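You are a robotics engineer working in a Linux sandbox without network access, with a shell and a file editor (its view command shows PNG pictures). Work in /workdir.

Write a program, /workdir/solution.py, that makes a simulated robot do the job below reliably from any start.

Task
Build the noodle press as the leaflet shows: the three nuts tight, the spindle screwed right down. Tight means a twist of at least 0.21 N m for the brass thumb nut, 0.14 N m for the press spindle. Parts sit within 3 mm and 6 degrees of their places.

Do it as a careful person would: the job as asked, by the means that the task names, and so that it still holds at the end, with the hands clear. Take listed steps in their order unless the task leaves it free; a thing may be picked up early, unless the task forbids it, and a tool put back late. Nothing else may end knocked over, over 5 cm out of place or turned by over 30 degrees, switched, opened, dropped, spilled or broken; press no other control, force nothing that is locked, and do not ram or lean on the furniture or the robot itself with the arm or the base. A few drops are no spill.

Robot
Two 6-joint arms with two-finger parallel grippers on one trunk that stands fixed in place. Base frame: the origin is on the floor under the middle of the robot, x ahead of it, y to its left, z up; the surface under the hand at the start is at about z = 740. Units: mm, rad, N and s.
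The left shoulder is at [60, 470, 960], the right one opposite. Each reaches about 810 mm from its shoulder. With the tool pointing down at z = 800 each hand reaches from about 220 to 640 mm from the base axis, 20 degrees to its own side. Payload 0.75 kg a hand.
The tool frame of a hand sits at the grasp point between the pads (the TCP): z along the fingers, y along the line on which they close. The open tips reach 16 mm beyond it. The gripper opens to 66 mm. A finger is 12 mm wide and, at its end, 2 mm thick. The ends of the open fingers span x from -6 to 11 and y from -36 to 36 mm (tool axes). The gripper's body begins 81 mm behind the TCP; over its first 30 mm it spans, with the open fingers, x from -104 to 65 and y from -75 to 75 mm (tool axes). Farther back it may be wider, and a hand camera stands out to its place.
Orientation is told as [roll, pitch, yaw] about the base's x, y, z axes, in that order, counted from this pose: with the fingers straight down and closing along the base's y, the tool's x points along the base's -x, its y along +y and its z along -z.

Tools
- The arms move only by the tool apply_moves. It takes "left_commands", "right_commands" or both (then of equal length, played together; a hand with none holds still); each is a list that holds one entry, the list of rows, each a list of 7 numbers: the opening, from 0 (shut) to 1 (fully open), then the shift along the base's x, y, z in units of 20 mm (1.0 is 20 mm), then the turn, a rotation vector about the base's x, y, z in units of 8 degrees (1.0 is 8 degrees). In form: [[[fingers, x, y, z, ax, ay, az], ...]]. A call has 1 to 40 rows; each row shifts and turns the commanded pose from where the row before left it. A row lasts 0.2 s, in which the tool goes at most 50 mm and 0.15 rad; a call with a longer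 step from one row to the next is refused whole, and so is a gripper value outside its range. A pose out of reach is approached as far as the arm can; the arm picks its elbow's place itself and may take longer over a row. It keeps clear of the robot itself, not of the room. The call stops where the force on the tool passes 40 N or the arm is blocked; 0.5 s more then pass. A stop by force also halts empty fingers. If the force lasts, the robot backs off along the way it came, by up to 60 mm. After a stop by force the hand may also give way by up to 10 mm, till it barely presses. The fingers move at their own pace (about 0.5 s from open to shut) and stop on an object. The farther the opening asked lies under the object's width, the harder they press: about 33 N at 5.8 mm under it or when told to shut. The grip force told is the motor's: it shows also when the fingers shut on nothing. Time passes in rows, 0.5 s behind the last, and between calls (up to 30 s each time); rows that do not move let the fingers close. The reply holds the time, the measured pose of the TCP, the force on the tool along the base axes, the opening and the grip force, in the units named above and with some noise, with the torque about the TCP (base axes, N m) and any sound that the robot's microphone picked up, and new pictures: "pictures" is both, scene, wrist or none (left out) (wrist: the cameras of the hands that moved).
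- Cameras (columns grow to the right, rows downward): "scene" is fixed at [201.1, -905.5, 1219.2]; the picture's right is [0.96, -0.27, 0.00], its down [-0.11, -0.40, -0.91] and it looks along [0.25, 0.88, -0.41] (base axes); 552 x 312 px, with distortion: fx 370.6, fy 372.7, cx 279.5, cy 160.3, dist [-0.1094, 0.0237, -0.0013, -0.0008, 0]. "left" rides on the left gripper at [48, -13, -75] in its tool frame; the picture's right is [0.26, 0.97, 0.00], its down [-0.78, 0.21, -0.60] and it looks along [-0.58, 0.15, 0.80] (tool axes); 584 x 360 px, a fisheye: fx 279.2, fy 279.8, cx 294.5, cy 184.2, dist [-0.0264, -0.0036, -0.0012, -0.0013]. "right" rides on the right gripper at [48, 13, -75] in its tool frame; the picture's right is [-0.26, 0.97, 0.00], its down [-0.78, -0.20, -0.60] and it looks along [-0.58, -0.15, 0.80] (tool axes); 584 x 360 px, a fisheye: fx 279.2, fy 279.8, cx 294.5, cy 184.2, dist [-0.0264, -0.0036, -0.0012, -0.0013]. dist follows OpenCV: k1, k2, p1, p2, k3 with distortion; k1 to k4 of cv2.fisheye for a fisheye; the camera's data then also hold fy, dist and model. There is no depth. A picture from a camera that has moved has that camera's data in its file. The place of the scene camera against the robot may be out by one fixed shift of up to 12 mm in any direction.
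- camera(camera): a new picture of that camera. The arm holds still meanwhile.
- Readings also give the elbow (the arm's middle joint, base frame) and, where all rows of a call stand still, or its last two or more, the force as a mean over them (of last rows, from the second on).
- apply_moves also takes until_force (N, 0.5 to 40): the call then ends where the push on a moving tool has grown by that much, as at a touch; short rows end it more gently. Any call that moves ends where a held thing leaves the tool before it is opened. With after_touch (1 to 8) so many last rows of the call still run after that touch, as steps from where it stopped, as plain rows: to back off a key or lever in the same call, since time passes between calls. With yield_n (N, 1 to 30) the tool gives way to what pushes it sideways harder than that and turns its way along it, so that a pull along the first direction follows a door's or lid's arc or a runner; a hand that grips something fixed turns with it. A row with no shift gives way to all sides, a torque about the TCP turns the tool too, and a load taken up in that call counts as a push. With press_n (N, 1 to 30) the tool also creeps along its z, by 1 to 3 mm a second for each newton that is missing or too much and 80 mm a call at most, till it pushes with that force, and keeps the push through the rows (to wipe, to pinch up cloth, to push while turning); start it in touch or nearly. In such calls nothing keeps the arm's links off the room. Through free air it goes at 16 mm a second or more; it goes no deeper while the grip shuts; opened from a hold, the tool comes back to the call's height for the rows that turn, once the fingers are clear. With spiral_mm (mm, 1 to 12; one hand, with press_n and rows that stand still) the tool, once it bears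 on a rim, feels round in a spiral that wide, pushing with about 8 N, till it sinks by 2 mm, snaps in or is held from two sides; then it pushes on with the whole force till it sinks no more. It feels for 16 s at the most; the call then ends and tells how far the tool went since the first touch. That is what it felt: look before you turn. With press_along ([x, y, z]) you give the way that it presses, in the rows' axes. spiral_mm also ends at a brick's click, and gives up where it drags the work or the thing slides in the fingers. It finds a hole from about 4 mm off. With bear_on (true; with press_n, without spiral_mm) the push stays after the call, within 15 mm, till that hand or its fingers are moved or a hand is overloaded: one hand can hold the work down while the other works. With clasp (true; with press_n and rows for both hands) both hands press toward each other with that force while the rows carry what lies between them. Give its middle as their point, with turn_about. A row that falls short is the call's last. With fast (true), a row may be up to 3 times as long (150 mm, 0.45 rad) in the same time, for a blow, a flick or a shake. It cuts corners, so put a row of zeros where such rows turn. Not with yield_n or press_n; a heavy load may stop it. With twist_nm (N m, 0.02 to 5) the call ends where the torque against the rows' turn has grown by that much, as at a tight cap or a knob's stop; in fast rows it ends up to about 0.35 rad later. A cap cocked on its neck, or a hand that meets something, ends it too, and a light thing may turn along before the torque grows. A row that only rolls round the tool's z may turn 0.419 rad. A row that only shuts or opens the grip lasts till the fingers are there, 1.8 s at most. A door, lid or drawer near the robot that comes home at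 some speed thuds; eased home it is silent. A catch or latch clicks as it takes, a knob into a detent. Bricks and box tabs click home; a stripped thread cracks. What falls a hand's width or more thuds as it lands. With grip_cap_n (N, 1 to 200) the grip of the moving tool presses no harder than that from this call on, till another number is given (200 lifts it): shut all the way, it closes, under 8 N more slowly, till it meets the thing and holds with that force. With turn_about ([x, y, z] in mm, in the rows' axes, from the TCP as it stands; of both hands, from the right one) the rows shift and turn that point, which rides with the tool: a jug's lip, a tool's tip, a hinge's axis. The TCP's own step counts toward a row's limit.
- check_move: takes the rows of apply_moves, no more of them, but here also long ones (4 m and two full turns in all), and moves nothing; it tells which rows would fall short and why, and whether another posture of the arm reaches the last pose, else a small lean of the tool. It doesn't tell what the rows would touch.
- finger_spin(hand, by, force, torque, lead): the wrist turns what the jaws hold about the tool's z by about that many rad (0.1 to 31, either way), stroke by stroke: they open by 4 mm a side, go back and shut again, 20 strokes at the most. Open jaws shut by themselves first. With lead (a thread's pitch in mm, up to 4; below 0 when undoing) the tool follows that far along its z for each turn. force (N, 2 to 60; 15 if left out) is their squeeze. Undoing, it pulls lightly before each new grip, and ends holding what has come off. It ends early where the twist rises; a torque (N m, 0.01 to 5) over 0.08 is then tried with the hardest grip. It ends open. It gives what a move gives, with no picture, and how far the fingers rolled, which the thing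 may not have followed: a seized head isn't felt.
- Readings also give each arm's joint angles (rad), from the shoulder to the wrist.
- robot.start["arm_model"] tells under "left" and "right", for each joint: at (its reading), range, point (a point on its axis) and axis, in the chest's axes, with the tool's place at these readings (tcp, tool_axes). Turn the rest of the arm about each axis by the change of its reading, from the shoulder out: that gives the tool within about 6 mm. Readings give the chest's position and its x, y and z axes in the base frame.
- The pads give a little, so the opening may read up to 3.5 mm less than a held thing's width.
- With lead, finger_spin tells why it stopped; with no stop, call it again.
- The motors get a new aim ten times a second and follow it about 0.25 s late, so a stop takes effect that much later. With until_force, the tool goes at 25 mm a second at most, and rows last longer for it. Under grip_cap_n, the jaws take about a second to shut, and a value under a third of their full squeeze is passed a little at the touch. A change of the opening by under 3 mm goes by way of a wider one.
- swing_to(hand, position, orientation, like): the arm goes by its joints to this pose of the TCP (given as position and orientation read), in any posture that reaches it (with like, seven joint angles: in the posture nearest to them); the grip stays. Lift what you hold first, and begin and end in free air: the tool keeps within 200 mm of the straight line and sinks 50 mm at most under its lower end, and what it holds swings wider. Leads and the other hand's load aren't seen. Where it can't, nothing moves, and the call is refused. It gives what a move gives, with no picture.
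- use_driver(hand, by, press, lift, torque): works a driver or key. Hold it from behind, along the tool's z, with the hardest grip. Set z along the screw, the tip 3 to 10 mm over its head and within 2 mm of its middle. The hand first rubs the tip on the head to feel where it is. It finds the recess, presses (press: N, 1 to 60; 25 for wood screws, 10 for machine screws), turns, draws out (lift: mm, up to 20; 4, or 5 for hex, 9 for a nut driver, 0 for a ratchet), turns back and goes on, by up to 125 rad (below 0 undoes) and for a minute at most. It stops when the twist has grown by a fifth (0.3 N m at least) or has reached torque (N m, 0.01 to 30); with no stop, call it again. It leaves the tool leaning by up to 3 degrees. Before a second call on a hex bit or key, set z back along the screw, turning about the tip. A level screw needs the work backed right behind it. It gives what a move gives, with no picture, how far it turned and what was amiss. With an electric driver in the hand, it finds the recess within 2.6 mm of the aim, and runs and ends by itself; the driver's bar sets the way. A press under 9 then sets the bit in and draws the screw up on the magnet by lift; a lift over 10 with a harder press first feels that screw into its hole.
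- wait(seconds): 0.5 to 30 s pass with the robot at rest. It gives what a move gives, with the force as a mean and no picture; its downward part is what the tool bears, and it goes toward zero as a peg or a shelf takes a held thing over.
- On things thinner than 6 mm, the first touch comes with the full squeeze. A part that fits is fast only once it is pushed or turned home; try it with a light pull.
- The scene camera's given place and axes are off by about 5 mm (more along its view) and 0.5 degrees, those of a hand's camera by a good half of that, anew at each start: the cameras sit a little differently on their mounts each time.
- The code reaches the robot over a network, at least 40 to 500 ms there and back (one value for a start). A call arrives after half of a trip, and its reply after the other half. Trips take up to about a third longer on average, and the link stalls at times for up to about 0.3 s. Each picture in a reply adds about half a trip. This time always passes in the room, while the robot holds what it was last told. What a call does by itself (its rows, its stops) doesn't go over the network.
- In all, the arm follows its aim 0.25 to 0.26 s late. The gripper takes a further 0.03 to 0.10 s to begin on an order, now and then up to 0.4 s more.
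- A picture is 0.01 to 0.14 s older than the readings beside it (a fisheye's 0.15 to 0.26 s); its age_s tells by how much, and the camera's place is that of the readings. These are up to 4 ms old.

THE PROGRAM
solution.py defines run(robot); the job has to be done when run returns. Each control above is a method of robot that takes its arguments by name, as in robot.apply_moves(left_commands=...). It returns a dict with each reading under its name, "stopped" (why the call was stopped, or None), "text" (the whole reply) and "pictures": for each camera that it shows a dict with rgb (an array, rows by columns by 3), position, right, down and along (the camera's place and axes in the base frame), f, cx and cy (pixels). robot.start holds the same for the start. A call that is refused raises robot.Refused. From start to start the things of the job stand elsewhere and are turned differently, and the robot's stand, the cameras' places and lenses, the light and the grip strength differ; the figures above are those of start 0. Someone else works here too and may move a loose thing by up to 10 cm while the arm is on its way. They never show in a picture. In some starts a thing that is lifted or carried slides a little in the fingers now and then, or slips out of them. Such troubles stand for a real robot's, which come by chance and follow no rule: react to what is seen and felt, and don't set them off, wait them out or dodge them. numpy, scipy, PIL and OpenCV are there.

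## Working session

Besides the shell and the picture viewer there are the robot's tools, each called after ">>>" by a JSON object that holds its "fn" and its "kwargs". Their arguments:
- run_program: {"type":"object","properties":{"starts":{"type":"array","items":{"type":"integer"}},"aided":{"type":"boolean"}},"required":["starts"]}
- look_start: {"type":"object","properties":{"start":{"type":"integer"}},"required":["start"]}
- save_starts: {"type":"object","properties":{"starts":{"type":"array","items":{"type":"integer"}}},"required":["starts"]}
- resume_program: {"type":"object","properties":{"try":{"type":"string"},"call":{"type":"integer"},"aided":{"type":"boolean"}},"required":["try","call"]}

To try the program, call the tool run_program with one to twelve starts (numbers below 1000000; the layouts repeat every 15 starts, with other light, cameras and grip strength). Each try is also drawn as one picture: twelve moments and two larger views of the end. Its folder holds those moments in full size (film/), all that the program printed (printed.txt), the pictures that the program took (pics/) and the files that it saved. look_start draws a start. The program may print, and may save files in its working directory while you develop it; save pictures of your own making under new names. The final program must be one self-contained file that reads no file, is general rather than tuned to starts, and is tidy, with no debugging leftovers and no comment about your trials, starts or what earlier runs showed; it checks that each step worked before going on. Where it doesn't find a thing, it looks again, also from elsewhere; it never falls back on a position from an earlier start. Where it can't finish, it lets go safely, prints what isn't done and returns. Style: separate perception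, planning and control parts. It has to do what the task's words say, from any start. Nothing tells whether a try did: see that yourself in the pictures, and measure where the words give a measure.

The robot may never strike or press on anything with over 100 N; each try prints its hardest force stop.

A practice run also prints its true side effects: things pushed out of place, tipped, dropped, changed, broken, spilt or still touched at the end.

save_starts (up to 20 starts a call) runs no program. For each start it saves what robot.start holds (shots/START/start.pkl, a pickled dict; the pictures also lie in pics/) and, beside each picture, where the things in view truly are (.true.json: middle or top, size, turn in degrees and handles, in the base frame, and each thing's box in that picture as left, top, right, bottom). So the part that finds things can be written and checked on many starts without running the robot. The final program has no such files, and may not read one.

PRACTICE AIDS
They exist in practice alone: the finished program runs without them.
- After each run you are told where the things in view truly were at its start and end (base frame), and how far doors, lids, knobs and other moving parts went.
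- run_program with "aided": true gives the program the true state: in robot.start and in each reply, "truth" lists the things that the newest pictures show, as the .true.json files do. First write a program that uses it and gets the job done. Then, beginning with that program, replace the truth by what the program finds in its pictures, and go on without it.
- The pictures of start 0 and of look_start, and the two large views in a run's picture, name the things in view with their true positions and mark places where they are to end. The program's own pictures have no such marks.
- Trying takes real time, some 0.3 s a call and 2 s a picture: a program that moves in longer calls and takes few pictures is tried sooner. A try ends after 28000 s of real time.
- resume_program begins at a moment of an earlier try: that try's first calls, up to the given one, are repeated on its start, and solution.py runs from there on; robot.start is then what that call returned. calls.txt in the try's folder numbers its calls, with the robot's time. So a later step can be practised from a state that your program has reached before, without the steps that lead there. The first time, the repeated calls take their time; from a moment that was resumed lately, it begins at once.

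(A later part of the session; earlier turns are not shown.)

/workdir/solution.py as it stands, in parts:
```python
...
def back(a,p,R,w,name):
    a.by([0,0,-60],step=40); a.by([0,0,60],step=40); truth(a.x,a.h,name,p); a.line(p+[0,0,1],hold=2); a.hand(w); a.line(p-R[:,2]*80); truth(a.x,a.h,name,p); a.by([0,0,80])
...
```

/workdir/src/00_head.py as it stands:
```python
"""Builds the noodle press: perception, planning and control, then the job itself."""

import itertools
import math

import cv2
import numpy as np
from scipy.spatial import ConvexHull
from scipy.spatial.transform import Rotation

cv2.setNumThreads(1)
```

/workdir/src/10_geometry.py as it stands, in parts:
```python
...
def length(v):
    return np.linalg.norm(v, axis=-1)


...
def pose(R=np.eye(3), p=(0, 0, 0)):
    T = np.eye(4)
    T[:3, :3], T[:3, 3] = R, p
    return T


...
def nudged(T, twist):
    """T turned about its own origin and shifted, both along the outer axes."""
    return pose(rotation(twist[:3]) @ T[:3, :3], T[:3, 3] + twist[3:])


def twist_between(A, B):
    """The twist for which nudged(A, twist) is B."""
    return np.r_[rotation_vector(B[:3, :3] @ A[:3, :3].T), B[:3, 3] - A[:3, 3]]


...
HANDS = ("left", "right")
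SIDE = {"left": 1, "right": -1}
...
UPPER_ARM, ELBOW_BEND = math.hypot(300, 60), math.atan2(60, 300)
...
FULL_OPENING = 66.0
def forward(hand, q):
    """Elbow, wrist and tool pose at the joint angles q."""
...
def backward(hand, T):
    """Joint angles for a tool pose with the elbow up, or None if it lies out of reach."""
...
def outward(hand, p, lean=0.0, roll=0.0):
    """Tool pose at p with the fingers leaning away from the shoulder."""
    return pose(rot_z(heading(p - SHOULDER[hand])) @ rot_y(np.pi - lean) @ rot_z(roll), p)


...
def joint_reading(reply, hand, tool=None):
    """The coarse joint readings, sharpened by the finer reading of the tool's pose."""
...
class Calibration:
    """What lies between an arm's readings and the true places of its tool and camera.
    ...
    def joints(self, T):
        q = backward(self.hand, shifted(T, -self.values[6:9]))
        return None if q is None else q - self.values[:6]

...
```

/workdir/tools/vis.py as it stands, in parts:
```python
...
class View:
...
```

View /workdir/view/a.png

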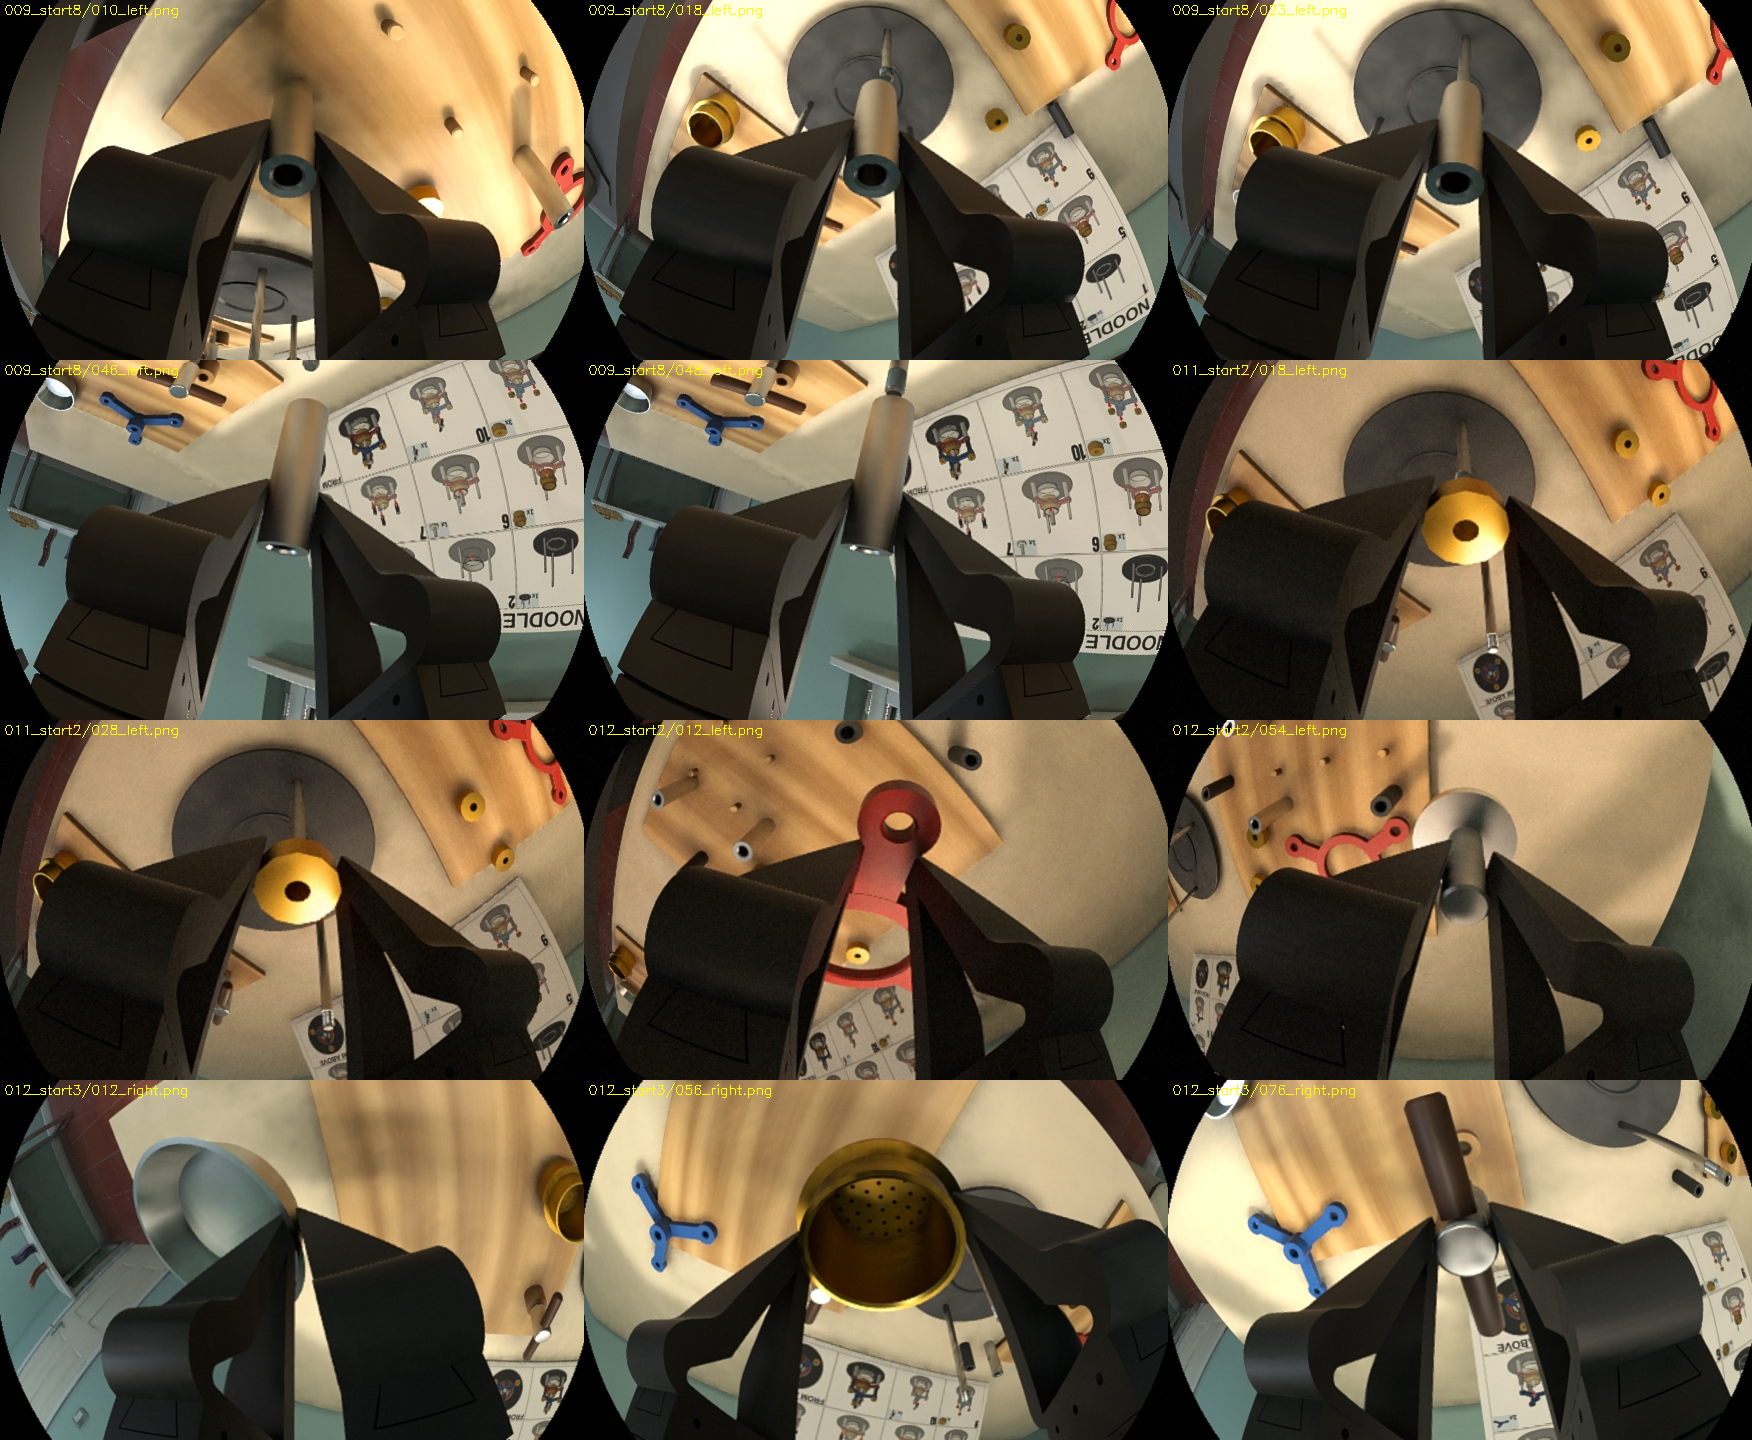

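```bash
cd /workdir; cat > src/50_control.py <<'E'


# ======================================================================================
# Control: rows for soft arms
# ======================================================================================

FRICTION_LAG = np.array([5, 10, 8.5, 2.5, 2.5, 5.5]) * 1e-3
DITHER = np.outer([2, -2, 1.5, -1.5, 1, -1, 0], FRICTION_LAG * [1, 1, -1, 1, -1, 1])
ROW_TURN, ROW_SHIFT, ROW_ROLL, ROWS_PER_CALL = 0.14, 46.0, 0.41, 40


def sag(q):
    """How far the joints hang below their command under the arm's own weight."""
    fore = q[1] + q[2]
    hand = math.sin(fore) * math.cos(q[4]) + math.cos(fore) * math.sin(q[4]) * math.cos(q[3])
    elbow = 5.0 * math.sin(fore) + 0.9 * hand
    return np.array([0, 8.4 * math.sin(q[1] + ELBOW_BEND) + elbow, elbow, 0, 0, 0]) * 2e-3


def eased(count):
    t = np.arange(1, count + 1) / count
    return t if count < 3 else 0.4 * t + 0.3 * (1 - np.cos(np.pi * t))


class Arm:
    """One arm. `goal` is where its joints are meant to be and `q` where they were last read."""

    def __init__(self, robot, hand):
        self.robot, self.hand = robot, hand
        self.calibration = Calibration(hand, robot.start)
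        self.opening = FULL_OPENING
        self.read(robot.start)
        self.rebase()

    def read(self, reply):
        self.q = joint_reading(reply, self.hand)
        self.width = reply[self.hand + "_gripper_width"]
        self.torque = np.array(reply[self.hand + "_wrist_torque"], float)

    def rebase(self, limp=False):
        """Takes up the command where a stop has left it."""
        self.goal, self.trim = self.q, np.zeros(6)
        self.command = forward(self.hand, self.q if limp else self.q - sag(self.q))[2]

    @property
    def tool(self):
        return self.calibration.tool(self.q)

    @property
    def aim(self):
        return self.calibration.tool(self.goal)

    @property
    def miss(self):
        return twist_between(self.aim, self.tool)

    def row(self, twist=np.zeros(6)):
        self.command = nudged(self.command, twist)
        return np.r_[self.opening / FULL_OPENING, twist[3:] / 20, np.degrees(twist[:3]) / 8].tolist()

    def rows_toward(self, q):
        twist = twist_between(self.command, nudged(forward(self.hand, q - sag(q))[2], self.trim))
        count = 1 + int(max(length(twist[:3]) / ROW_TURN, length(twist[3:]) / ROW_SHIFT))
        return [self.row(twist / count) for _ in range(count)]

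    def rows_along(self, path):
        """Rows that lead each joint along the path by as much as its friction holds it back."""
        rows = []
        for q in path:
            rows += self.rows_toward(q + FRICTION_LAG * np.clip((q - self.goal) / 0.002, -1, 1))
            self.goal = q
        return rows

    def rows_dither(self):
        """Rows that shake the joints free of their friction."""
        return [row for offset in DITHER for row in self.rows_toward(self.goal + offset)] + [self.row()]

    def path_through(self, stations):
        """Evenly paced joint angles from the goal through the stations."""
        corners = np.array([self.goal, *stations])
        fine = np.concatenate([np.linspace(a, b, 8, endpoint=False) for a, b in zip(corners, corners[1:])] + [corners[-1:]])
        poses = [forward(self.hand, q)[2] for q in fine]
        steps = np.array([twist_between(a, b) for a, b in zip(poses, poses[1:])])
        time = np.r_[0, np.cumsum(np.maximum(length(steps[:, :3]) / 0.095, length(steps[:, 3:]) / 32) + 1e-6)]
        moments = eased(int(time[-1]) + 1) * time[-1]
        return np.stack([np.interp(moments, time, column) for column in fine.T], 1)

    def path_to(self, target, pace):
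        """Joint angles along the straight line to a tool pose."""
        start = self.aim
        twist = twist_between(start, target)
        count = 1 + int(max(length(twist[:3]) / 0.06, length(twist[3:]) / pace))
        path = [self.calibration.joints(nudged(start, twist * t)) for t in eased(count)]
        if any(q is None for q in path):
            raise Setback("a pose lies out of reach")
        return path

    def send(self, rows, **options):
        return play({self: rows}, **options)

    def line(self, target, pace=16.0, hold=0):
        return self.send(self.rows_along(self.path_to(target, pace)) + [self.row()] * hold)

    def settle(self, path=(), tolerance=0.6, rounds=3):
        """Follows the path, then trims the command till the readings meet the goal."""
        rows = self.rows_along(path)
        for _ in range(rounds):
            if self.send(rows + self.rows_dither()):
                raise Setback("the %s arm was stopped" % self.hand)
            miss, rows = self.miss, []
            if length(miss[3:5]) < tolerance and abs(miss[5]) < 1.5 + tolerance and length(miss[:3]) < 0.012 * tolerance:
                break
            limit = np.repeat([0.04, 12.0], 3)
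            self.trim = np.clip(self.trim - miss * [0.8, 0.8, 0.8, 1, 1, 0.7], -limit, limit)

    def set_opening(self, opening, **options):
        self.opening = min(max(opening, 0.0), FULL_OPENING)
        return self.send([self.row()], **options)

    def rows_roll(self, angle, pace=ROW_ROLL):
        """Rows that turn the last joint alone; a positive angle drives a screw home."""
        count = 1 + int(abs(angle) / pace)
        self.goal = self.goal + [0, 0, 0, 0, 0, -SIDE[self.hand] * angle]
        return [self.row(np.r_[self.command[:3, 2] * angle / count, 0, 0, 0]) for _ in range(count)]

    def look(self):
        picture = self.robot.camera(camera=self.hand)["pictures"][self.hand]
        return View(picture, self.calibration, self.q, self.width)


def play(rows, **options):
    """Sends the rows of one or both arms; returns why they were stopped, or None."""
    count = max(len(r) for r in rows.values())
    rows = {arm: r + [arm.row()] * (count - len(r)) for arm, r in rows.items()}
    for first in range(0, count, ROWS_PER_CALL):
        commands = {arm.hand + "_commands": [r[first:first + ROWS_PER_CALL]] for arm, r in rows.items()}
        reply = next(iter(rows)).robot.apply_moves(**commands, **options)
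        for arm in rows:
            arm.read(reply)
            if reply["stopped"]:
                arm.rebase(limp="now the measured one" in reply["stopped"])
        if reply["stopped"]:
            return reply["stopped"]
    return None
E
cat > dev/log.py <<'E'


import pickle as _pickle, time as _time, traceback as _tb
class _Logged:
    """Development wrapper: records all calls, pictures as PNG."""
    def __init__(s, robot):
        s.r = robot; s.start = robot.start; s.Refused = robot.Refused; s.f = open("log.pk", "wb"); s.n = 0; s.t = 0; s.truth = None
        s.put("start", {}, robot.start)
    def put(s, name, k, r):
        r = dict(r)
        if r.get("pictures"):
            r["pictures"] = {h: {**p, "rgb": cv2.imencode(".png", np.asarray(p["rgb"]))[1]} for h, p in r["pictures"].items()}
            s.truth = r.get("truth")
        s.t = r.get("time_s", s.t)
        _pickle.dump((name, k, r), s.f); s.f.flush()
    def __getattr__(s, name):
        def call(**k):
            r = getattr(s.r, name)(**k); s.n += 1; s.put(name, k, r); return r
        return call
E
cat > /tmp/e.py <<'E'

class Setback(Exception): pass
SURVEY = [(520, 400, 980, 0.35, 2.7), (430, 300, 1000, 0.0, 1.4), (290, 390, 1000, -0.15, 0.0), (560, 210, 990, 0.45, -2.7),
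          (400, 10, 990, 0.45, -2.7), (390, 130, 1000, 0.0, -1.4), (270, 170, 1000, -0.15, 0.0), (270, 0, 990, 0.25, 1.6)]
def station(hand, x, y, z, lean, roll):
    return backward(hand, outward(hand, np.array([x, y * SIDE[hand], z], float), lean, roll * SIDE[hand]))
def run(robot):
    robot = _Logged(robot)
    arms = [Arm(robot, h) for h in HANDS]
    for a, b in zip(SURVEY, SURVEY[::-1]):
        rows = {arm: arm.rows_along(arm.path_through([station(arm.hand, *s)])) + [arm.row()] for arm, s in zip(arms, (a, b))}
        st = play(rows)
        print(robot.t, st, [arm.miss[3:].round(1).tolist() for arm in arms]) if st else None
        for arm in arms: robot.camera(camera=arm.hand)
    print(robot.t)
E
cat src/00_head.py src/10_geometry.py src/50_control.py dev/log.py /tmp/e.py > solution.py; python3 - <<'E'
exec(open('/workdir/solution.py').read())
np.set_printoptions(suppress=True,precision=2)
for s in SURVEY:
    for h in HANDS:
        q=station(h,*s); print(h,s,q, None if q is None else np.abs(forward(h,q)[2]-outward(h,np.array([s[0],s[1]*SIDE[h],s[2]]),s[3],s[4]*SIDE[h])).max())
E
```

```text
left (520, 400, 980, 0.35, 2.7) [ 0.15  0.16  1.68  0.    0.95 -2.7 ] 5.684341886080802e-14
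right (520, 400, 980, 0.35, 2.7) [ 0.15  0.16  1.68  0.    0.95 -2.7 ] 5.684341886080802e-14
left (430, 300, 1000, 0.0, 1.4) [ 0.43  0.17  1.55  0.    1.42 -1.4 ] 5.684341886080802e-14
right (430, 300, 1000, 0.0, 1.4) [ 0.43  0.17  1.55  0.    1.42 -1.4 ] 5.684341886080802e-14
left (290, 390, 1000, -0.15, 0.0) [ 0.33 -0.26  2.06 -0.    1.49 -0.  ] 5.684341886080802e-14
right (290, 390, 1000, -0.15, 0.0) [ 0.33 -0.26  2.06 -0.    1.49 -0.  ] 5.684341886080802e-14
left (560, 210, 990, 0.45, -2.7) [0.48 0.43 1.27 0.   0.99 2.7 ] 1.1368683772161603e-13
right (560, 210, 990, 0.45, -2.7) [0.48 0.43 1.27 0.   0.99 2.7 ] 1.1368683772161603e-13
left (400, 10, 990, 0.45, -2.7) [ 0.93  0.46  1.22 -0.    1.01  2.7 ] 1.1368683772161603e-13
right (400, 10, 990, 0.45, -2.7) [ 0.93  0.46  1.22 -0.    1.01  2.7 ] 1.1368683772161603e-13
left (390, 130, 1000, 0.0, -1.4) [0.8  0.41 1.2  0.   1.53 1.4 ] 1.1368683772161603e-13
right (390, 130, 1000, 0.0, -1.4) [0.8  0.41 1.2  0.   1.53 1.4 ] 1.1368683772161603e-13
left (270, 170, 1000, -0.15, 0.0) [ 0.96  0.14  1.61 -0.    1.55 -0.  ] 2.842170943040401e-14
right (270, 170, 1000, -0.15, 0.0) [ 0.96  0.14  1.61 -0.    1.55 -0.  ] 2.842170943040401e-14
left (270, 0, 990, 0.25, 1.6) [ 1.15  0.38  1.3   0.    1.21 -1.6 ] 7.105427357601002e-15
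right (270, 0, 990, 0.25, 1.6) [ 1.15  0.38  1.3   0.    1.21 -1.6 ] 7.105427357601002e-15
```

>>> {"fn": "run_program", "kwargs": {"starts": [30,31,32,33,34,35,36,37,38,39,40,41], "aided": true}}

```text
start 30: the program ran to its end; ended at 51 s after 24 calls; force stops 0; side effects: none; picture: runs/013_start30/film.png
truly, at the start (base frame, mm): iron press foot middle [475.0, 5.0, 814.0], turned -89.0 degrees; catch dish middle [375.0, -298.0, 761.0], turned 93.0 degrees; long steel sleeve middle [434.0, 130.0, 780.0], turned -10.0 degrees; short black sleeve middle [311.0, 367.0, 772.0], turned -113.0 degrees; long steel sleeve middle [478.0, 160.0, 780.0], turned 1.0 degrees; short black sleeve middle [318.0, 212.0, 772.0], turned -77.0 degrees; long steel sleeve middle [665.0, 203.0, 749.0], turned 90.0 degrees; short black sleeve middle [535.0, 169.0, 772.0], turned -28.0 degrees; red cup holder middle [542.0, 387.0, 754.0], turned -138.0 degrees; brass noodle cup middle [369.0, -415.0, 773.0], turned 146.0 degrees; piston middle [317.0, 431.0, 776.0], turned -110.0 degrees; blue bridge middle [540.0, -347.0, 762.0], turned -147.0 degrees; brass thumb nut middle [529.0, 260.0, 757.0], turned 90.0 degrees; brass thumb nut middle [458.0, 200.0, 757.0], turned 76.0 degrees; brass thumb nut middle [384.0, 163.0, 757.0], turned 104.0 degrees; press spindle middle [462.0, -161.0, 782.0], turned 161.0 degrees
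truly, at the end (base frame, mm): iron press foot middle [475.0, 5.0, 814.0], turned -89.0 degrees; catch dish middle [375.0, -298.0, 761.0], turned 93.0 degrees; long steel sleeve middle [434.0, 130.0, 780.0], turned -10.0 degrees; short black sleeve middle [311.0, 367.0, 772.0], turned -113.0 degrees; long steel sleeve middle [478.0, 160.0, 780.0], turned 1.0 degrees; short black sleeve middle [318.0, 212.0, 772.0], turned -77.0 degrees; long steel sleeve middle [665.0, 203.0, 749.0], turned 90.0 degrees; short black sleeve middle [535.0, 169.0, 772.0], turned -28.0 degrees; red cup holder middle [542.0, 387.0, 754.0], turned -138.0 degrees; brass noodle cup middle [369.0, -415.0, 773.0], turned 146.0 degrees; piston middle [317.0, 431.0, 776.0], turned -110.0 degrees; blue bridge middle [540.0, -347.0, 762.0], turned -147.0 degrees; brass thumb nut middle [384.0, 163.0, 757.0], turned 104.0 degrees; press spindle middle [462.0, -161.0, 782.0], turned 161.0 degrees; press parts board middle [427.0, -266.0, 756.0], turned -90.0 degrees; press parts board middle [455.0, 267.0, 751.0], turned -90.0 degrees
49.5

start 31: the program ran to its end; ended at 42 s after 24 calls; force stops 0; side effects: none; picture: runs/013_start31/film.png
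truly, at the start (base frame, mm): iron press foot middle [465.0, 0.0, 814.0], turned -90.0 degrees; catch dish middle [339.0, -316.0, 761.0], turned 74.0 degrees; long steel sleeve middle [525.0, 202.0, 780.0], turned 52.0 degrees; short black sleeve middle [343.0, 50.0, 762.0], turned 175.0 degrees; long steel sleeve middle [306.0, 319.0, 780.0], turned -145.0 degrees; short black sleeve middle [288.0, 153.0, 772.0], turned 115.0 degrees; long steel sleeve middle [608.0, 42.0, 770.0], turned -46.0 degrees; short black sleeve middle [305.0, 18.0, 762.0], turned -10.0 degrees; red cup holder middle [528.0, 399.0, 754.0], turned -105.0 degrees; brass noodle cup middle [383.0, -186.0, 775.0], turned -101.0 degrees; piston middle [364.0, 174.0, 781.0], turned -93.0 degrees; blue bridge middle [525.0, -382.0, 762.0], turned -29.0 degrees; brass thumb nut middle [479.0, 190.0, 757.0], turned 152.0 degrees; brass thumb nut middle [464.0, 255.0, 757.0], turned -57.0 degrees; brass thumb nut middle [423.0, 162.0, 757.0], turned 54.0 degrees; press spindle middle [480.0, -169.0, 782.0], turned 21.0 degrees
truly, at the end (base frame, mm): iron press foot middle [465.0, 0.0, 814.0], turned -90.0 degrees; catch dish middle [339.0, -316.0, 761.0], turned 74.0 degrees; long steel sleeve middle [525.0, 202.0, 780.0], turned 52.0 degrees; short black sleeve middle [343.0, 50.0, 762.0], turned 175.0 degrees; long steel sleeve middle [306.0, 319.0, 780.0], turned -145.0 degrees; short black sleeve middle [288.0, 153.0, 772.0], turned 115.0 degrees; long steel sleeve middle [608.0, 42.0, 770.0], turned -46.0 degrees; short black sleeve middle [305.0, 18.0, 762.0], turned -10.0 degrees; red cup holder middle [528.0, 399.0, 754.0], turned -105.0 degrees; brass noodle cup middle [383.0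, -186.0, 775.0], turned -101.0 degrees; piston middle [364.0, 174.0, 781.0], turned -93.0 degrees; blue bridge middle [525.0, -382.0, 762.0], turned -29.0 degrees; brass thumb nut middle [479.0, 190.0, 757.0], turned 152.0 degrees; brass thumb nut middle [464.0, 255.0, 757.0], turned -57.0 degrees; brass thumb nut middle [423.0, 162.0, 757.0], turned 54.0 degrees; press spindle middle [480.0, -169.0, 782.0], turned 21.0 degrees
42.0

start 32: the program ran to its end; ended at 42 s after 24 calls; force stops 0; side effects: none; picture: runs/013_start32/film.png
truly, at the start (base frame, mm): iron press foot middle [415.0, -50.0, 814.0], turned -90.0 degrees; catch dish middle [274.0, -429.0, 761.0], turned -62.0 degrees; long steel sleeve middle [288.0, 184.0, 780.0], turned 116.0 degrees; short black sleeve middle [470.0, 375.0, 762.0], turned 133.0 degrees; long steel sleeve middle [388.0, 200.0, 780.0], turned -79.0 degrees; short black sleeve middle [343.0, 114.0, 772.0], turned -61.0 degrees; long steel sleeve middle [274.0, 356.0, 780.0], turned -56.0 degrees; short black sleeve middle [391.0, 322.0, 772.0], turned 36.0 degrees; red cup holder middle [488.0, 262.0, 754.0], turned -90.0 degrees; brass noodle cup middle [255.0, -245.0, 775.0], turned 28.0 degrees; piston middle [382.0, 389.0, 771.0], turned -134.0 degrees; blue bridge middle [461.0, -364.0, 762.0], turned 17.0 degrees; brass thumb nut middle [562.0, 145.0, 757.0], turned -25.0 degrees; brass thumb nut middle [482.0, 128.0, 757.0], turned -5.0 degrees; brass thumb nut middle [416.0, 152.0, 757.0], turned 3.0 degrees; press spindle middle [504.0, -213.0, 782.0], turned 30.0 degrees
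truly, at the end (base frame, mm): iron press foot middle [415.0, -50.0, 814.0], turned -90.0 degrees; catch dish middle [274.0, -429.0, 761.0], turned -62.0 degrees; long steel sleeve middle [288.0, 184.0, 780.0], turned 116.0 degrees; short black sleeve middle [470.0, 375.0, 762.0], turned 133.0 degrees; long steel sleeve middle [388.0, 200.0, 780.0], turned -79.0 degrees; short black sleeve middle [343.0, 114.0, 772.0], turned -61.0 degrees; long steel sleeve middle [274.0, 356.0, 780.0], turned -56.0 degrees; short black sleeve middle [391.0, 322.0, 772.0], turned 36.0 degrees; red cup holder middle [488.0, 262.0, 754.0], turned -90.0 degrees; brass noodle cup middle [255.0, -245.0, 775.0], turned 28.0 degrees; piston middle [382.0, 389.0, 771.0], turned -134.0 degrees; blue bridge middle [461.0, -364.0, 762.0], turned 17.0 degrees; brass thumb nut middle [562.0, 145.0, 757.0], turned -25.0 degrees; brass thumb nut middle [482.0, 128.0, 757.0], turned -5.0 degrees; brass thumb nut middle [416.0, 152.0, 757.0], turned 3.0 degrees; press spindle middle [504.0, -213.0, 782.0], turned 30.0 degrees
42.0

start 33: the program ran to its end; ended at 42 s after 24 calls; force stops 0; side effects: none; picture: runs/013_start33/film.png
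truly, at the start (base frame, mm): iron press foot middle [475.0, -14.0, 814.0], turned -91.0 degrees; catch dish middle [362.0, -403.0, 761.0], turned 125.0 degrees; long steel sleeve middle [302.0, 426.0, 770.0], turned -12.0 degrees; short black sleeve middle [370.0, 293.0, 772.0], turned -96.0 degrees; long steel sleeve middle [418.0, 417.0, 770.0], turned 69.0 degrees; short black sleeve middle [295.0, 289.0, 772.0], turned -47.0 degrees; long steel sleeve middle [597.0, 114.0, 770.0], turned -84.0 degrees; short black sleeve middle [615.0, 75.0, 762.0], turned -100.0 degrees; red cup holder middle [539.0, 269.0, 754.0], turned 178.0 degrees; brass noodle cup middle [407.0, -175.0, 775.0], turned 34.0 degrees; piston middle [307.0, 368.0, 781.0], turned 177.0 degrees; blue bridge middle [606.0, -391.0, 762.0], turned -103.0 degrees; brass thumb nut middle [580.0, 167.0, 757.0], turned -90.0 degrees; brass thumb nut middle [521.0, 130.0, 757.0], turned 26.0 degrees; brass thumb nut middle [450.0, 167.0, 757.0], turned -90.0 degrees; press spindle middle [540.0, -172.0, 782.0], turned -90.0 degrees
truly, at the end (base frame, mm): iron press foot middle [475.0, -14.0, 814.0], turned -91.0 degrees; catch dish middle [362.0, -403.0, 761.0], turned 125.0 degrees; long steel sleeve middle [302.0, 426.0, 770.0], turned -12.0 degrees; short black sleeve middle [370.0, 293.0, 772.0], turned -96.0 degrees; long steel sleeve middle [418.0, 417.0, 770.0], turned 69.0 degrees; short black sleeve middle [295.0, 289.0, 772.0], turned -47.0 degrees; long steel sleeve middle [597.0, 114.0, 770.0], turned -84.0 degrees; short black sleeve middle [615.0, 75.0, 762.0], turned -100.0 degrees; red cup holder middle [539.0, 269.0, 754.0], turned 178.0 degrees; brass noodle cup middle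 [407.0, -175.0, 775.0], turned 34.0 degrees; piston middle [307.0, 368.0, 781.0], turned 177.0 degrees; blue bridge middle [606.0, -391.0, 762.0], turned -103.0 degrees; brass thumb nut middle [580.0, 167.0, 757.0], turned -90.0 degrees; brass thumb nut middle [521.0, 130.0, 757.0], turned 26.0 degrees; brass thumb nut middle [450.0, 167.0, 757.0], turned -90.0 degrees; press spindle middle [540.0, -172.0, 782.0], turned -90.0 degrees
41.4

start 34: the program ran to its end; ended at 49 s after 24 calls; force stops 0; side effects: none; picture: runs/013_start34/film.png
truly, at the start (base frame, mm): iron press foot middle [465.0, 0.0, 814.0], turned -90.0 degrees; catch dish middle [386.0, -418.0, 761.0], turned 9.0 degrees; long steel sleeve middle [409.0, 277.0, 780.0], turned -56.0 degrees; short black sleeve middle [301.0, 257.0, 772.0], turned 141.0 degrees; long steel sleeve middle [473.0, 452.0, 749.0], turned 174.0 degrees; short black sleeve middle [361.0, 354.0, 772.0], turned -47.0 degrees; long steel sleeve middle [301.0, 415.0, 770.0], turned -60.0 degrees; short black sleeve middle [314.0, 330.0, 772.0], turned -170.0 degrees; red cup holder middle [554.0, 322.0, 754.0], turned -7.0 degrees; brass noodle cup middle [322.0, -216.0, 775.0], turned -144.0 degrees; piston middle [312.0, 33.0, 771.0], turned 69.0 degrees; blue bridge middle [559.0, -381.0, 762.0], turned -73.0 degrees; brass thumb nut middle [610.0, 131.0, 750.0], turned -150.0 degrees; brass thumb nut middle [518.0, 209.0, 757.0], turned 144.0 degrees; brass thumb nut middle [439.0, 134.0, 757.0], turned 83.0 degrees; press spindle middle [532.0, -152.0, 782.0], turned -68.0 degrees
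truly, at the end (base frame, mm): iron press foot middle [465.0, 0.0, 814.0], turned -90.0 degrees; catch dish middle [386.0, -418.0, 761.0], turned 9.0 degrees; long steel sleeve middle [409.0, 277.0, 780.0], turned -56.0 degrees; short black sleeve middle [301.0, 257.0, 772.0], turned 141.0 degrees; long steel sleeve middle [473.0, 452.0, 749.0], turned 174.0 degrees; short black sleeve middle [361.0, 354.0, 772.0], turned -47.0 degrees; long steel sleeve middle [301.0, 415.0, 770.0], turned -60.0 degrees; short black sleeve middle [314.0, 330.0, 772.0], turned -170.0 degrees; red cup holder middle [554.0, 322.0, 754.0], turned -7.0 degrees; brass noodle cup middle [322.0, -216.0, 775.0], turned -144.0 degrees; piston middle [312.0, 33.0, 771.0], turned 69.0 degrees; blue bridge middle [559.0, -381.0, 762.0], turned -73.0 degrees; brass thumb nut middle [610.0, 131.0, 750.0], turned -150.0 degrees; press spindle middle [532.0, -152.0, 782.0], turned -68.0 degrees; press parts board middle [442.0, -268.0, 756.0], turned -85.0 degrees; press parts board middle [458.0, 274.0, 751.0], turned -87.0 degrees
48.4

start 35: the program ran to its end; ended at 41 s after 24 calls; force stops 0; side effects: none; picture: runs/013_start35/film.png
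truly, at the start (base frame, mm): iron press foot middle [457.0, -188.0, 814.0], turned -88.0 degrees; catch dish middle [384.0, -574.0, 761.0], turned 3.0 degrees; long steel sleeve middle [545.0, 66.0, 780.0], turned 11.0 degrees; short black sleeve middle [414.0, 223.0, 762.0], turned 80.0 degrees; long steel sleeve middle [321.0, 245.0, 749.0], turned -2.0 degrees; short black sleeve middle [326.0, -169.0, 762.0], turned 147.0 degrees; long steel sleeve middle [327.0, -103.0, 770.0], turned 107.0 degrees; short black sleeve middle [608.0, 74.0, 772.0], turned 158.0 degrees; red cup holder middle [518.0, 188.0, 754.0], turned -174.0 degrees; brass noodle cup middle [359.0, -352.0, 775.0], turned 93.0 degrees; piston middle [408.0, -28.0, 781.0], turned 150.0 degrees; blue bridge middle [530.0, -517.0, 762.0], turned -177.0 degrees; brass thumb nut middle [607.0, -125.0, 747.0], turned -168.0 degrees; brass thumb nut middle [527.0, 6.0, 757.0], turned -134.0 degrees; brass thumb nut middle [457.0, 62.0, 757.0], turned 98.0 degrees; press spindle middle [475.0, -392.0, 782.0], turned 108.0 degrees
truly, at the end (base frame, mm): iron press foot middle [457.0, -188.0, 814.0], turned -88.0 degrees; catch dish middle [384.0, -574.0, 761.0], turned 3.0 degrees; long steel sleeve middle [545.0, 66.0, 780.0], turned 11.0 degrees; short black sleeve middle [414.0, 223.0, 762.0], turned 80.0 degrees; long steel sleeve middle [321.0, 245.0, 749.0], turned -2.0 degrees; short black sleeve middle [326.0, -169.0, 762.0], turned 147.0 degrees; long steel sleeve middle [327.0, -103.0, 770.0], turned 107.0 degrees; short black sleeve middle [608.0, 74.0, 772.0], turned 158.0 degrees; red cup holder middle [518.0, 188.0, 754.0], turned -174.0 degrees; brass noodle cup middle [359.0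, -352.0, 775.0], turned 93.0 degrees; piston middle [408.0, -28.0, 781.0], turned 150.0 degrees; blue bridge middle [530.0, -517.0, 762.0], turned -177.0 degrees; brass thumb nut middle [607.0, -125.0, 747.0], turned -168.0 degrees; brass thumb nut middle [527.0, 6.0, 757.0], turned -134.0 degrees; brass thumb nut middle [457.0, 62.0, 757.0], turned 98.0 degrees; press spindle middle [475.0, -392.0, 782.0], turned 108.0 degrees
41.3

start 36: the program ran to its end; ended at 43 s after 24 calls; force stops 0; side effects: none; picture: runs/013_start36/film.png
truly, at the start (base frame, mm): iron press foot middle [438.0, -53.0, 814.0], turned -5.0 degrees; catch dish middle [299.0, -321.0, 761.0], turned -119.0 degrees; long steel sleeve middle [323.0, 206.0, 780.0], turned 107.0 degrees; short black sleeve middle [391.0, 259.0, 772.0], turned -106.0 degrees; long steel sleeve middle [263.0, 156.0, 780.0], turned 84.0 degrees; short black sleeve middle [299.0, 39.0, 762.0], turned 131.0 degrees; long steel sleeve middle [342.0, 352.0, 780.0], turned 176.0 degrees; short black sleeve middle [333.0, 137.0, 772.0], turned -176.0 degrees; red cup holder middle [487.0, 262.0, 754.0], turned -90.0 degrees; brass noodle cup middle [438.0, -293.0, 775.0], turned -136.0 degrees; piston middle [275.0, 100.0, 781.0], turned -17.0 degrees; blue bridge middle [518.0, -453.0, 762.0], turned 154.0 degrees; brass thumb nut middle [516.0, 86.0, 757.0], turned 27.0 degrees; brass thumb nut middle [465.0, 117.0, 757.0], turned -90.0 degrees; brass thumb nut middle [378.0, 149.0, 757.0], turned -110.0 degrees; press spindle middle [523.0, -200.0, 782.0], turned -92.0 degrees
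truly, at the end (base frame, mm): iron press foot middle [438.0, -53.0, 814.0], turned -5.0 degrees; catch dish middle [299.0, -321.0, 761.0], turned -119.0 degrees; long steel sleeve middle [323.0, 206.0, 780.0], turned 107.0 degrees; short black sleeve middle [391.0, 259.0, 772.0], turned -106.0 degrees; long steel sleeve middle [263.0, 156.0, 780.0], turned 84.0 degrees; short black sleeve middle [299.0, 39.0, 762.0], turned 131.0 degrees; long steel sleeve middle [342.0, 352.0, 780.0], turned 176.0 degrees; short black sleeve middle [333.0, 137.0, 772.0], turned -176.0 degrees; red cup holder middle [487.0, 262.0, 754.0], turned -90.0 degrees; brass noodle cup middle [438.0, -293.0, 775.0], turned -136.0 degrees; piston middle [275.0, 100.0, 781.0], turned -17.0 degrees; blue bridge middle [518.0, -453.0, 762.0], turned 154.0 degrees; brass thumb nut middle [516.0, 86.0, 757.0], turned 27.0 degrees; brass thumb nut middle [465.0, 117.0, 757.0], turned -90.0 degrees; brass thumb nut middle [378.0, 149.0, 757.0], turned -110.0 degrees; press spindle middle [523.0, -200.0, 782.0], turned -92.0 degrees
42.9

start 37: the program ran to its end; ended at 47 s after 24 calls; force stops 0; side effects: none; picture: runs/013_start37/film.png
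truly, at the start (base frame, mm): iron press foot middle [497.0, -57.0, 814.0], turned -87.0 degrees; catch dish middle [385.0, -351.0, 761.0], turned -176.0 degrees; long steel sleeve middle [358.0, 116.0, 780.0], turned -6.0 degrees; short black sleeve middle [442.0, 111.0, 772.0], turned -95.0 degrees; long steel sleeve middle [351.0, 64.0, 770.0], turned 63.0 degrees; short black sleeve middle [420.0, 52.0, 749.0], turned -177.0 degrees; long steel sleeve middle [351.0, 219.0, 780.0], turned 11.0 degrees; short black sleeve middle [554.0, 112.0, 772.0], turned 129.0 degrees; red cup holder middle [580.0, 290.0, 754.0], turned 57.0 degrees; brass noodle cup middle [476.0, -226.0, 775.0], turned -62.0 degrees; piston middle [363.0, 383.0, 776.0], turned -36.0 degrees; blue bridge middle [547.0, -387.0, 762.0], turned 94.0 degrees; brass thumb nut middle [639.0, 98.0, 757.0], turned -33.0 degrees; brass thumb nut middle [595.0, 148.0, 757.0], turned -179.0 degrees; brass thumb nut middle [454.0, 179.0, 757.0], turned 170.0 degrees; press spindle middle [649.0, -222.0, 782.0], turned 33.0 degrees
truly, at the end (base frame, mm): iron press foot middle [497.0, -57.0, 814.0], turned -87.0 degrees; catch dish middle [385.0, -351.0, 761.0], turned -176.0 degrees; long steel sleeve middle [358.0, 116.0, 780.0], turned -6.0 degrees; short black sleeve middle [442.0, 111.0, 772.0], turned -95.0 degrees; long steel sleeve middle [351.0, 64.0, 770.0], turned 63.0 degrees; short black sleeve middle [420.0, 52.0, 749.0], turned -177.0 degrees; long steel sleeve middle [351.0, 219.0, 780.0], turned 11.0 degrees; short black sleeve middle [554.0, 112.0, 772.0], turned 129.0 degrees; red cup holder middle [580.0, 290.0, 754.0], turned 57.0 degrees; brass noodle cup middle [476.0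, -226.0, 775.0], turned -62.0 degrees; piston middle [363.0, 383.0, 776.0], turned -36.0 degrees; blue bridge middle [547.0, -387.0, 762.0], turned 94.0 degrees; brass thumb nut middle [639.0, 98.0, 757.0], turned -33.0 degrees; brass thumb nut middle [595.0, 148.0, 757.0], turned -179.0 degrees; brass thumb nut middle [454.0, 179.0, 757.0], turned 170.0 degrees; press spindle middle [649.0, -222.0, 782.0], turned 33.0 degrees
45.8

start 38: the program ran to its end; ended at 46 s after 24 calls; force stops 0; side effects: none; picture: runs/013_start38/film.png
truly, at the start (base frame, mm): iron press foot middle [415.0, -50.0, 814.0], turned -90.0 degrees; catch dish middle [299.0, -400.0, 761.0], turned -123.0 degrees; long steel sleeve middle [285.0, 141.0, 780.0], turned 42.0 degrees; short black sleeve middle [341.0, 115.0, 772.0], turned 28.0 degrees; long steel sleeve middle [369.0, 414.0, 770.0], turned 130.0 degrees; short black sleeve middle [415.0, 380.0, 749.0], turned -2.0 degrees; long steel sleeve middle [412.0, 238.0, 780.0], turned -55.0 degrees; short black sleeve middle [595.0, 117.0, 761.0], turned 95.0 degrees; red cup holder middle [531.0, 305.0, 754.0], turned -22.0 degrees; brass noodle cup middle [294.0, -204.0, 775.0], turned 4.0 degrees; piston middle [288.0, 383.0, 776.0], turned 119.0 degrees; blue bridge middle [467.0, -417.0, 762.0], turned -166.0 degrees; brass thumb nut middle [547.0, 41.0, 747.0], turned -42.0 degrees; brass thumb nut middle [465.0, 117.0, 757.0], turned -90.0 degrees; brass thumb nut middle [390.0, 154.0, 757.0], turned 38.0 degrees; press spindle middle [470.0, -214.0, 782.0], turned 103.0 degrees
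truly, at the end (base frame, mm): iron press foot middle [415.0, -50.0, 814.0], turned -90.0 degrees; catch dish middle [299.0, -400.0, 761.0], turned -123.0 degrees; long steel sleeve middle [285.0, 141.0, 780.0], turned 42.0 degrees; short black sleeve middle [341.0, 115.0, 772.0], turned 28.0 degrees; long steel sleeve middle [369.0, 414.0, 770.0], turned 130.0 degrees; short black sleeve middle [415.0, 380.0, 749.0], turned -2.0 degrees; long steel sleeve middle [412.0, 238.0, 780.0], turned -55.0 degrees; short black sleeve middle [595.0, 117.0, 761.0], turned 95.0 degrees; red cup holder middle [531.0, 305.0, 754.0], turned -22.0 degrees; brass noodle cup middle [294.0, -204.0, 775.0], turned 4.0 degrees; piston middle [288.0, 383.0, 776.0], turned 119.0 degrees; blue bridge middle [467.0, -417.0, 762.0], turned -166.0 degrees; brass thumb nut middle [547.0, 41.0, 747.0], turned -42.0 degrees; brass thumb nut middle [465.0, 117.0, 757.0], turned -90.0 degrees; brass thumb nut middle [390.0, 154.0, 757.0], turned 38.0 degrees; press spindle middle [470.0, -214.0, 782.0], turned 103.0 degrees
45.5

start 39: the program ran to its end; ended at 43 s after 24 calls; force stops 0; side effects: none; picture: runs/013_start39/film.png
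truly, at the start (base frame, mm): iron press foot middle [465.0, -100.0, 814.0], turned -90.0 degrees; catch dish middle [351.0, -391.0, 761.0], turned 10.0 degrees; long steel sleeve middle [304.0, 133.0, 780.0], turned -90.0 degrees; short black sleeve middle [531.0, 337.0, 749.0], turned -167.0 degrees; long steel sleeve middle [419.0, 357.0, 770.0], turned 151.0 degrees; short black sleeve middle [381.0, 245.0, 772.0], turned -109.0 degrees; long steel sleeve middle [430.0, 263.0, 780.0], turned 92.0 degrees; short black sleeve middle [319.0, 323.0, 762.0], turned 137.0 degrees; red cup holder middle [537.0, 212.0, 754.0], turned -90.0 degrees; brass noodle cup middle [411.0, -252.0, 775.0], turned 90.0 degrees; piston middle [318.0, -43.0, 771.0], turned -20.0 degrees; blue bridge middle [611.0, -460.0, 762.0], turned -137.0 degrees; brass thumb nut middle [509.0, 28.0, 757.0], turned -149.0 degrees; brass thumb nut middle [418.0, 128.0, 757.0], turned -23.0 degrees; brass thumb nut middle [387.0, 57.0, 757.0], turned 149.0 degrees; press spindle middle [561.0, -272.0, 782.0], turned -21.0 degrees
truly, at the end (base frame, mm): iron press foot middle [465.0, -100.0, 814.0], turned -90.0 degrees; catch dish middle [351.0, -391.0, 761.0], turned 10.0 degrees; long steel sleeve middle [304.0, 133.0, 780.0], turned -90.0 degrees; short black sleeve middle [531.0, 337.0, 749.0], turned -167.0 degrees; short black sleeve middle [381.0, 245.0, 772.0], turned -109.0 degrees; long steel sleeve middle [430.0, 263.0, 780.0], turned 92.0 degrees; short black sleeve middle [319.0, 323.0, 762.0], turned 137.0 degrees; red cup holder middle [537.0, 212.0, 754.0], turned -90.0 degrees; brass noodle cup middle [411.0, -252.0, 775.0], turned 90.0 degrees; piston middle [318.0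, -43.0, 771.0], turned -20.0 degrees; blue bridge middle [611.0, -460.0, 762.0], turned -137.0 degrees; brass thumb nut middle [509.0, 28.0, 757.0], turned -149.0 degrees; brass thumb nut middle [418.0, 128.0, 757.0], turned -23.0 degrees; brass thumb nut middle [387.0, 57.0, 757.0], turned 149.0 degrees; press spindle middle [561.0, -272.0, 782.0], turned -21.0 degrees; press parts board middle [449.0, -365.0, 756.0], turned -92.0 degrees
42.3

start 40: the program ran to its end; ended at 46 s after 24 calls; force stops 0; side effects: none; picture: runs/013_start40/film.png
truly, at the start (base frame, mm): iron press foot middle [465.0, 0.0, 814.0], turned -90.0 degrees; catch dish middle [379.0, -385.0, 761.0], turned -77.0 degrees; long steel sleeve middle [426.0, 404.0, 780.0], turned -17.0 degrees; short black sleeve middle [467.0, 422.0, 762.0], turned -19.0 degrees; long steel sleeve middle [367.0, 355.0, 780.0], turned -6.0 degrees; short black sleeve middle [303.0, 0.0, 762.0], turned -17.0 degrees; long steel sleeve middle [297.0, 290.0, 780.0], turned 106.0 degrees; short black sleeve middle [368.0, 181.0, 772.0], turned 119.0 degrees; red cup holder middle [538.0, 312.0, 754.0], turned -90.0 degrees; brass noodle cup middle [308.0, -244.0, 775.0], turned 59.0 degrees; piston middle [327.0, 440.0, 771.0], turned 169.0 degrees; blue bridge middle [552.0, -392.0, 762.0], turned -139.0 degrees; brass thumb nut middle [611.0, 205.0, 757.0], turned 75.0 degrees; brass thumb nut middle [482.0, 131.0, 757.0], turned 166.0 degrees; brass thumb nut middle [451.0, 204.0, 757.0], turned -126.0 degrees; press spindle middle [478.0, -147.0, 782.0], turned -60.0 degrees
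truly, at the end (base frame, mm): iron press foot middle [465.0, 0.0, 814.0], turned -90.0 degrees; catch dish middle [379.0, -385.0, 761.0], turned -77.0 degrees; long steel sleeve middle [426.0, 404.0, 780.0], turned -17.0 degrees; short black sleeve middle [467.0, 422.0, 762.0], turned -19.0 degrees; long steel sleeve middle [367.0, 355.0, 780.0], turned -6.0 degrees; short black sleeve middle [303.0, 0.0, 762.0], turned -17.0 degrees; long steel sleeve middle [297.0, 290.0, 780.0], turned 106.0 degrees; short black sleeve middle [368.0, 181.0, 772.0], turned 119.0 degrees; red cup holder middle [538.0, 312.0, 754.0], turned -90.0 degrees; brass noodle cup middle [308.0, -244.0, 775.0], turned 59.0 degrees; piston middle [327.0, 440.0, 771.0], turned 169.0 degrees; blue bridge middle [552.0, -392.0, 762.0], turned -139.0 degrees; brass thumb nut middle [611.0, 205.0, 757.0], turned 75.0 degrees; brass thumb nut middle [451.0, 204.0, 757.0], turned -126.0 degrees; press spindle middle [478.0, -147.0, 782.0], turned -60.0 degrees; press parts board middle [435.0, -275.0, 756.0], turned -88.0 degrees
45.6

start 41: the program ran to its end; ended at 49 s after 24 calls; force stops 0; side effects: none; picture: runs/013_start41/film.png
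truly, at the start (base frame, mm): iron press foot middle [465.0, -100.0, 814.0], turned -90.0 degrees; catch dish middle [396.0, -463.0, 761.0], turned -12.0 degrees; long steel sleeve middle [367.0, 327.0, 770.0], turned -46.0 degrees; short black sleeve middle [305.0, 146.0, 772.0], turned 130.0 degrees; long steel sleeve middle [472.0, 116.0, 780.0], turned 105.0 degrees; short black sleeve middle [329.0, 91.0, 772.0], turned 81.0 degrees; long steel sleeve middle [390.0, 276.0, 780.0], turned 10.0 degrees; short black sleeve middle [327.0, 334.0, 762.0], turned -155.0 degrees; red cup holder middle [525.0, 291.0, 754.0], turned 51.0 degrees; brass noodle cup middle [329.0, -299.0, 775.0], turned 116.0 degrees; piston middle [388.0, 47.0, 781.0], turned 32.0 degrees; blue bridge middle [596.0, -423.0, 762.0], turned -179.0 degrees; brass thumb nut middle [583.0, 133.0, 757.0], turned 7.0 degrees; brass thumb nut middle [513.0, 28.0, 757.0], turned 39.0 degrees; brass thumb nut middle [450.0, 67.0, 757.0], turned -90.0 degrees; press spindle middle [562.0, -269.0, 782.0], turned -135.0 degrees
truly, at the end (base frame, mm): iron press foot middle [465.0, -100.0, 814.0], turned -90.0 degrees; catch dish middle [396.0, -463.0, 761.0], turned -12.0 degrees; long steel sleeve middle [367.0, 327.0, 770.0], turned -46.0 degrees; short black sleeve middle [305.0, 146.0, 772.0], turned 130.0 degrees; long steel sleeve middle [472.0, 116.0, 780.0], turned 105.0 degrees; short black sleeve middle [329.0, 91.0, 772.0], turned 81.0 degrees; long steel sleeve middle [390.0, 276.0, 780.0], turned 10.0 degrees; short black sleeve middle [327.0, 334.0, 762.0], turned -155.0 degrees; red cup holder middle [525.0, 291.0, 754.0], turned 51.0 degrees; brass noodle cup middle [329.0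, -299.0, 775.0], turned 116.0 degrees; piston middle [388.0, 47.0, 781.0], turned 32.0 degrees; blue bridge middle [596.0, -423.0, 762.0], turned -179.0 degrees; brass thumb nut middle [583.0, 133.0, 757.0], turned 7.0 degrees; brass thumb nut middle [513.0, 28.0, 757.0], turned 39.0 degrees; brass thumb nut middle [450.0, 67.0, 757.0], turned -90.0 degrees; press spindle middle [562.0, -269.0, 782.0], turned -135.0 degrees
48.3
```

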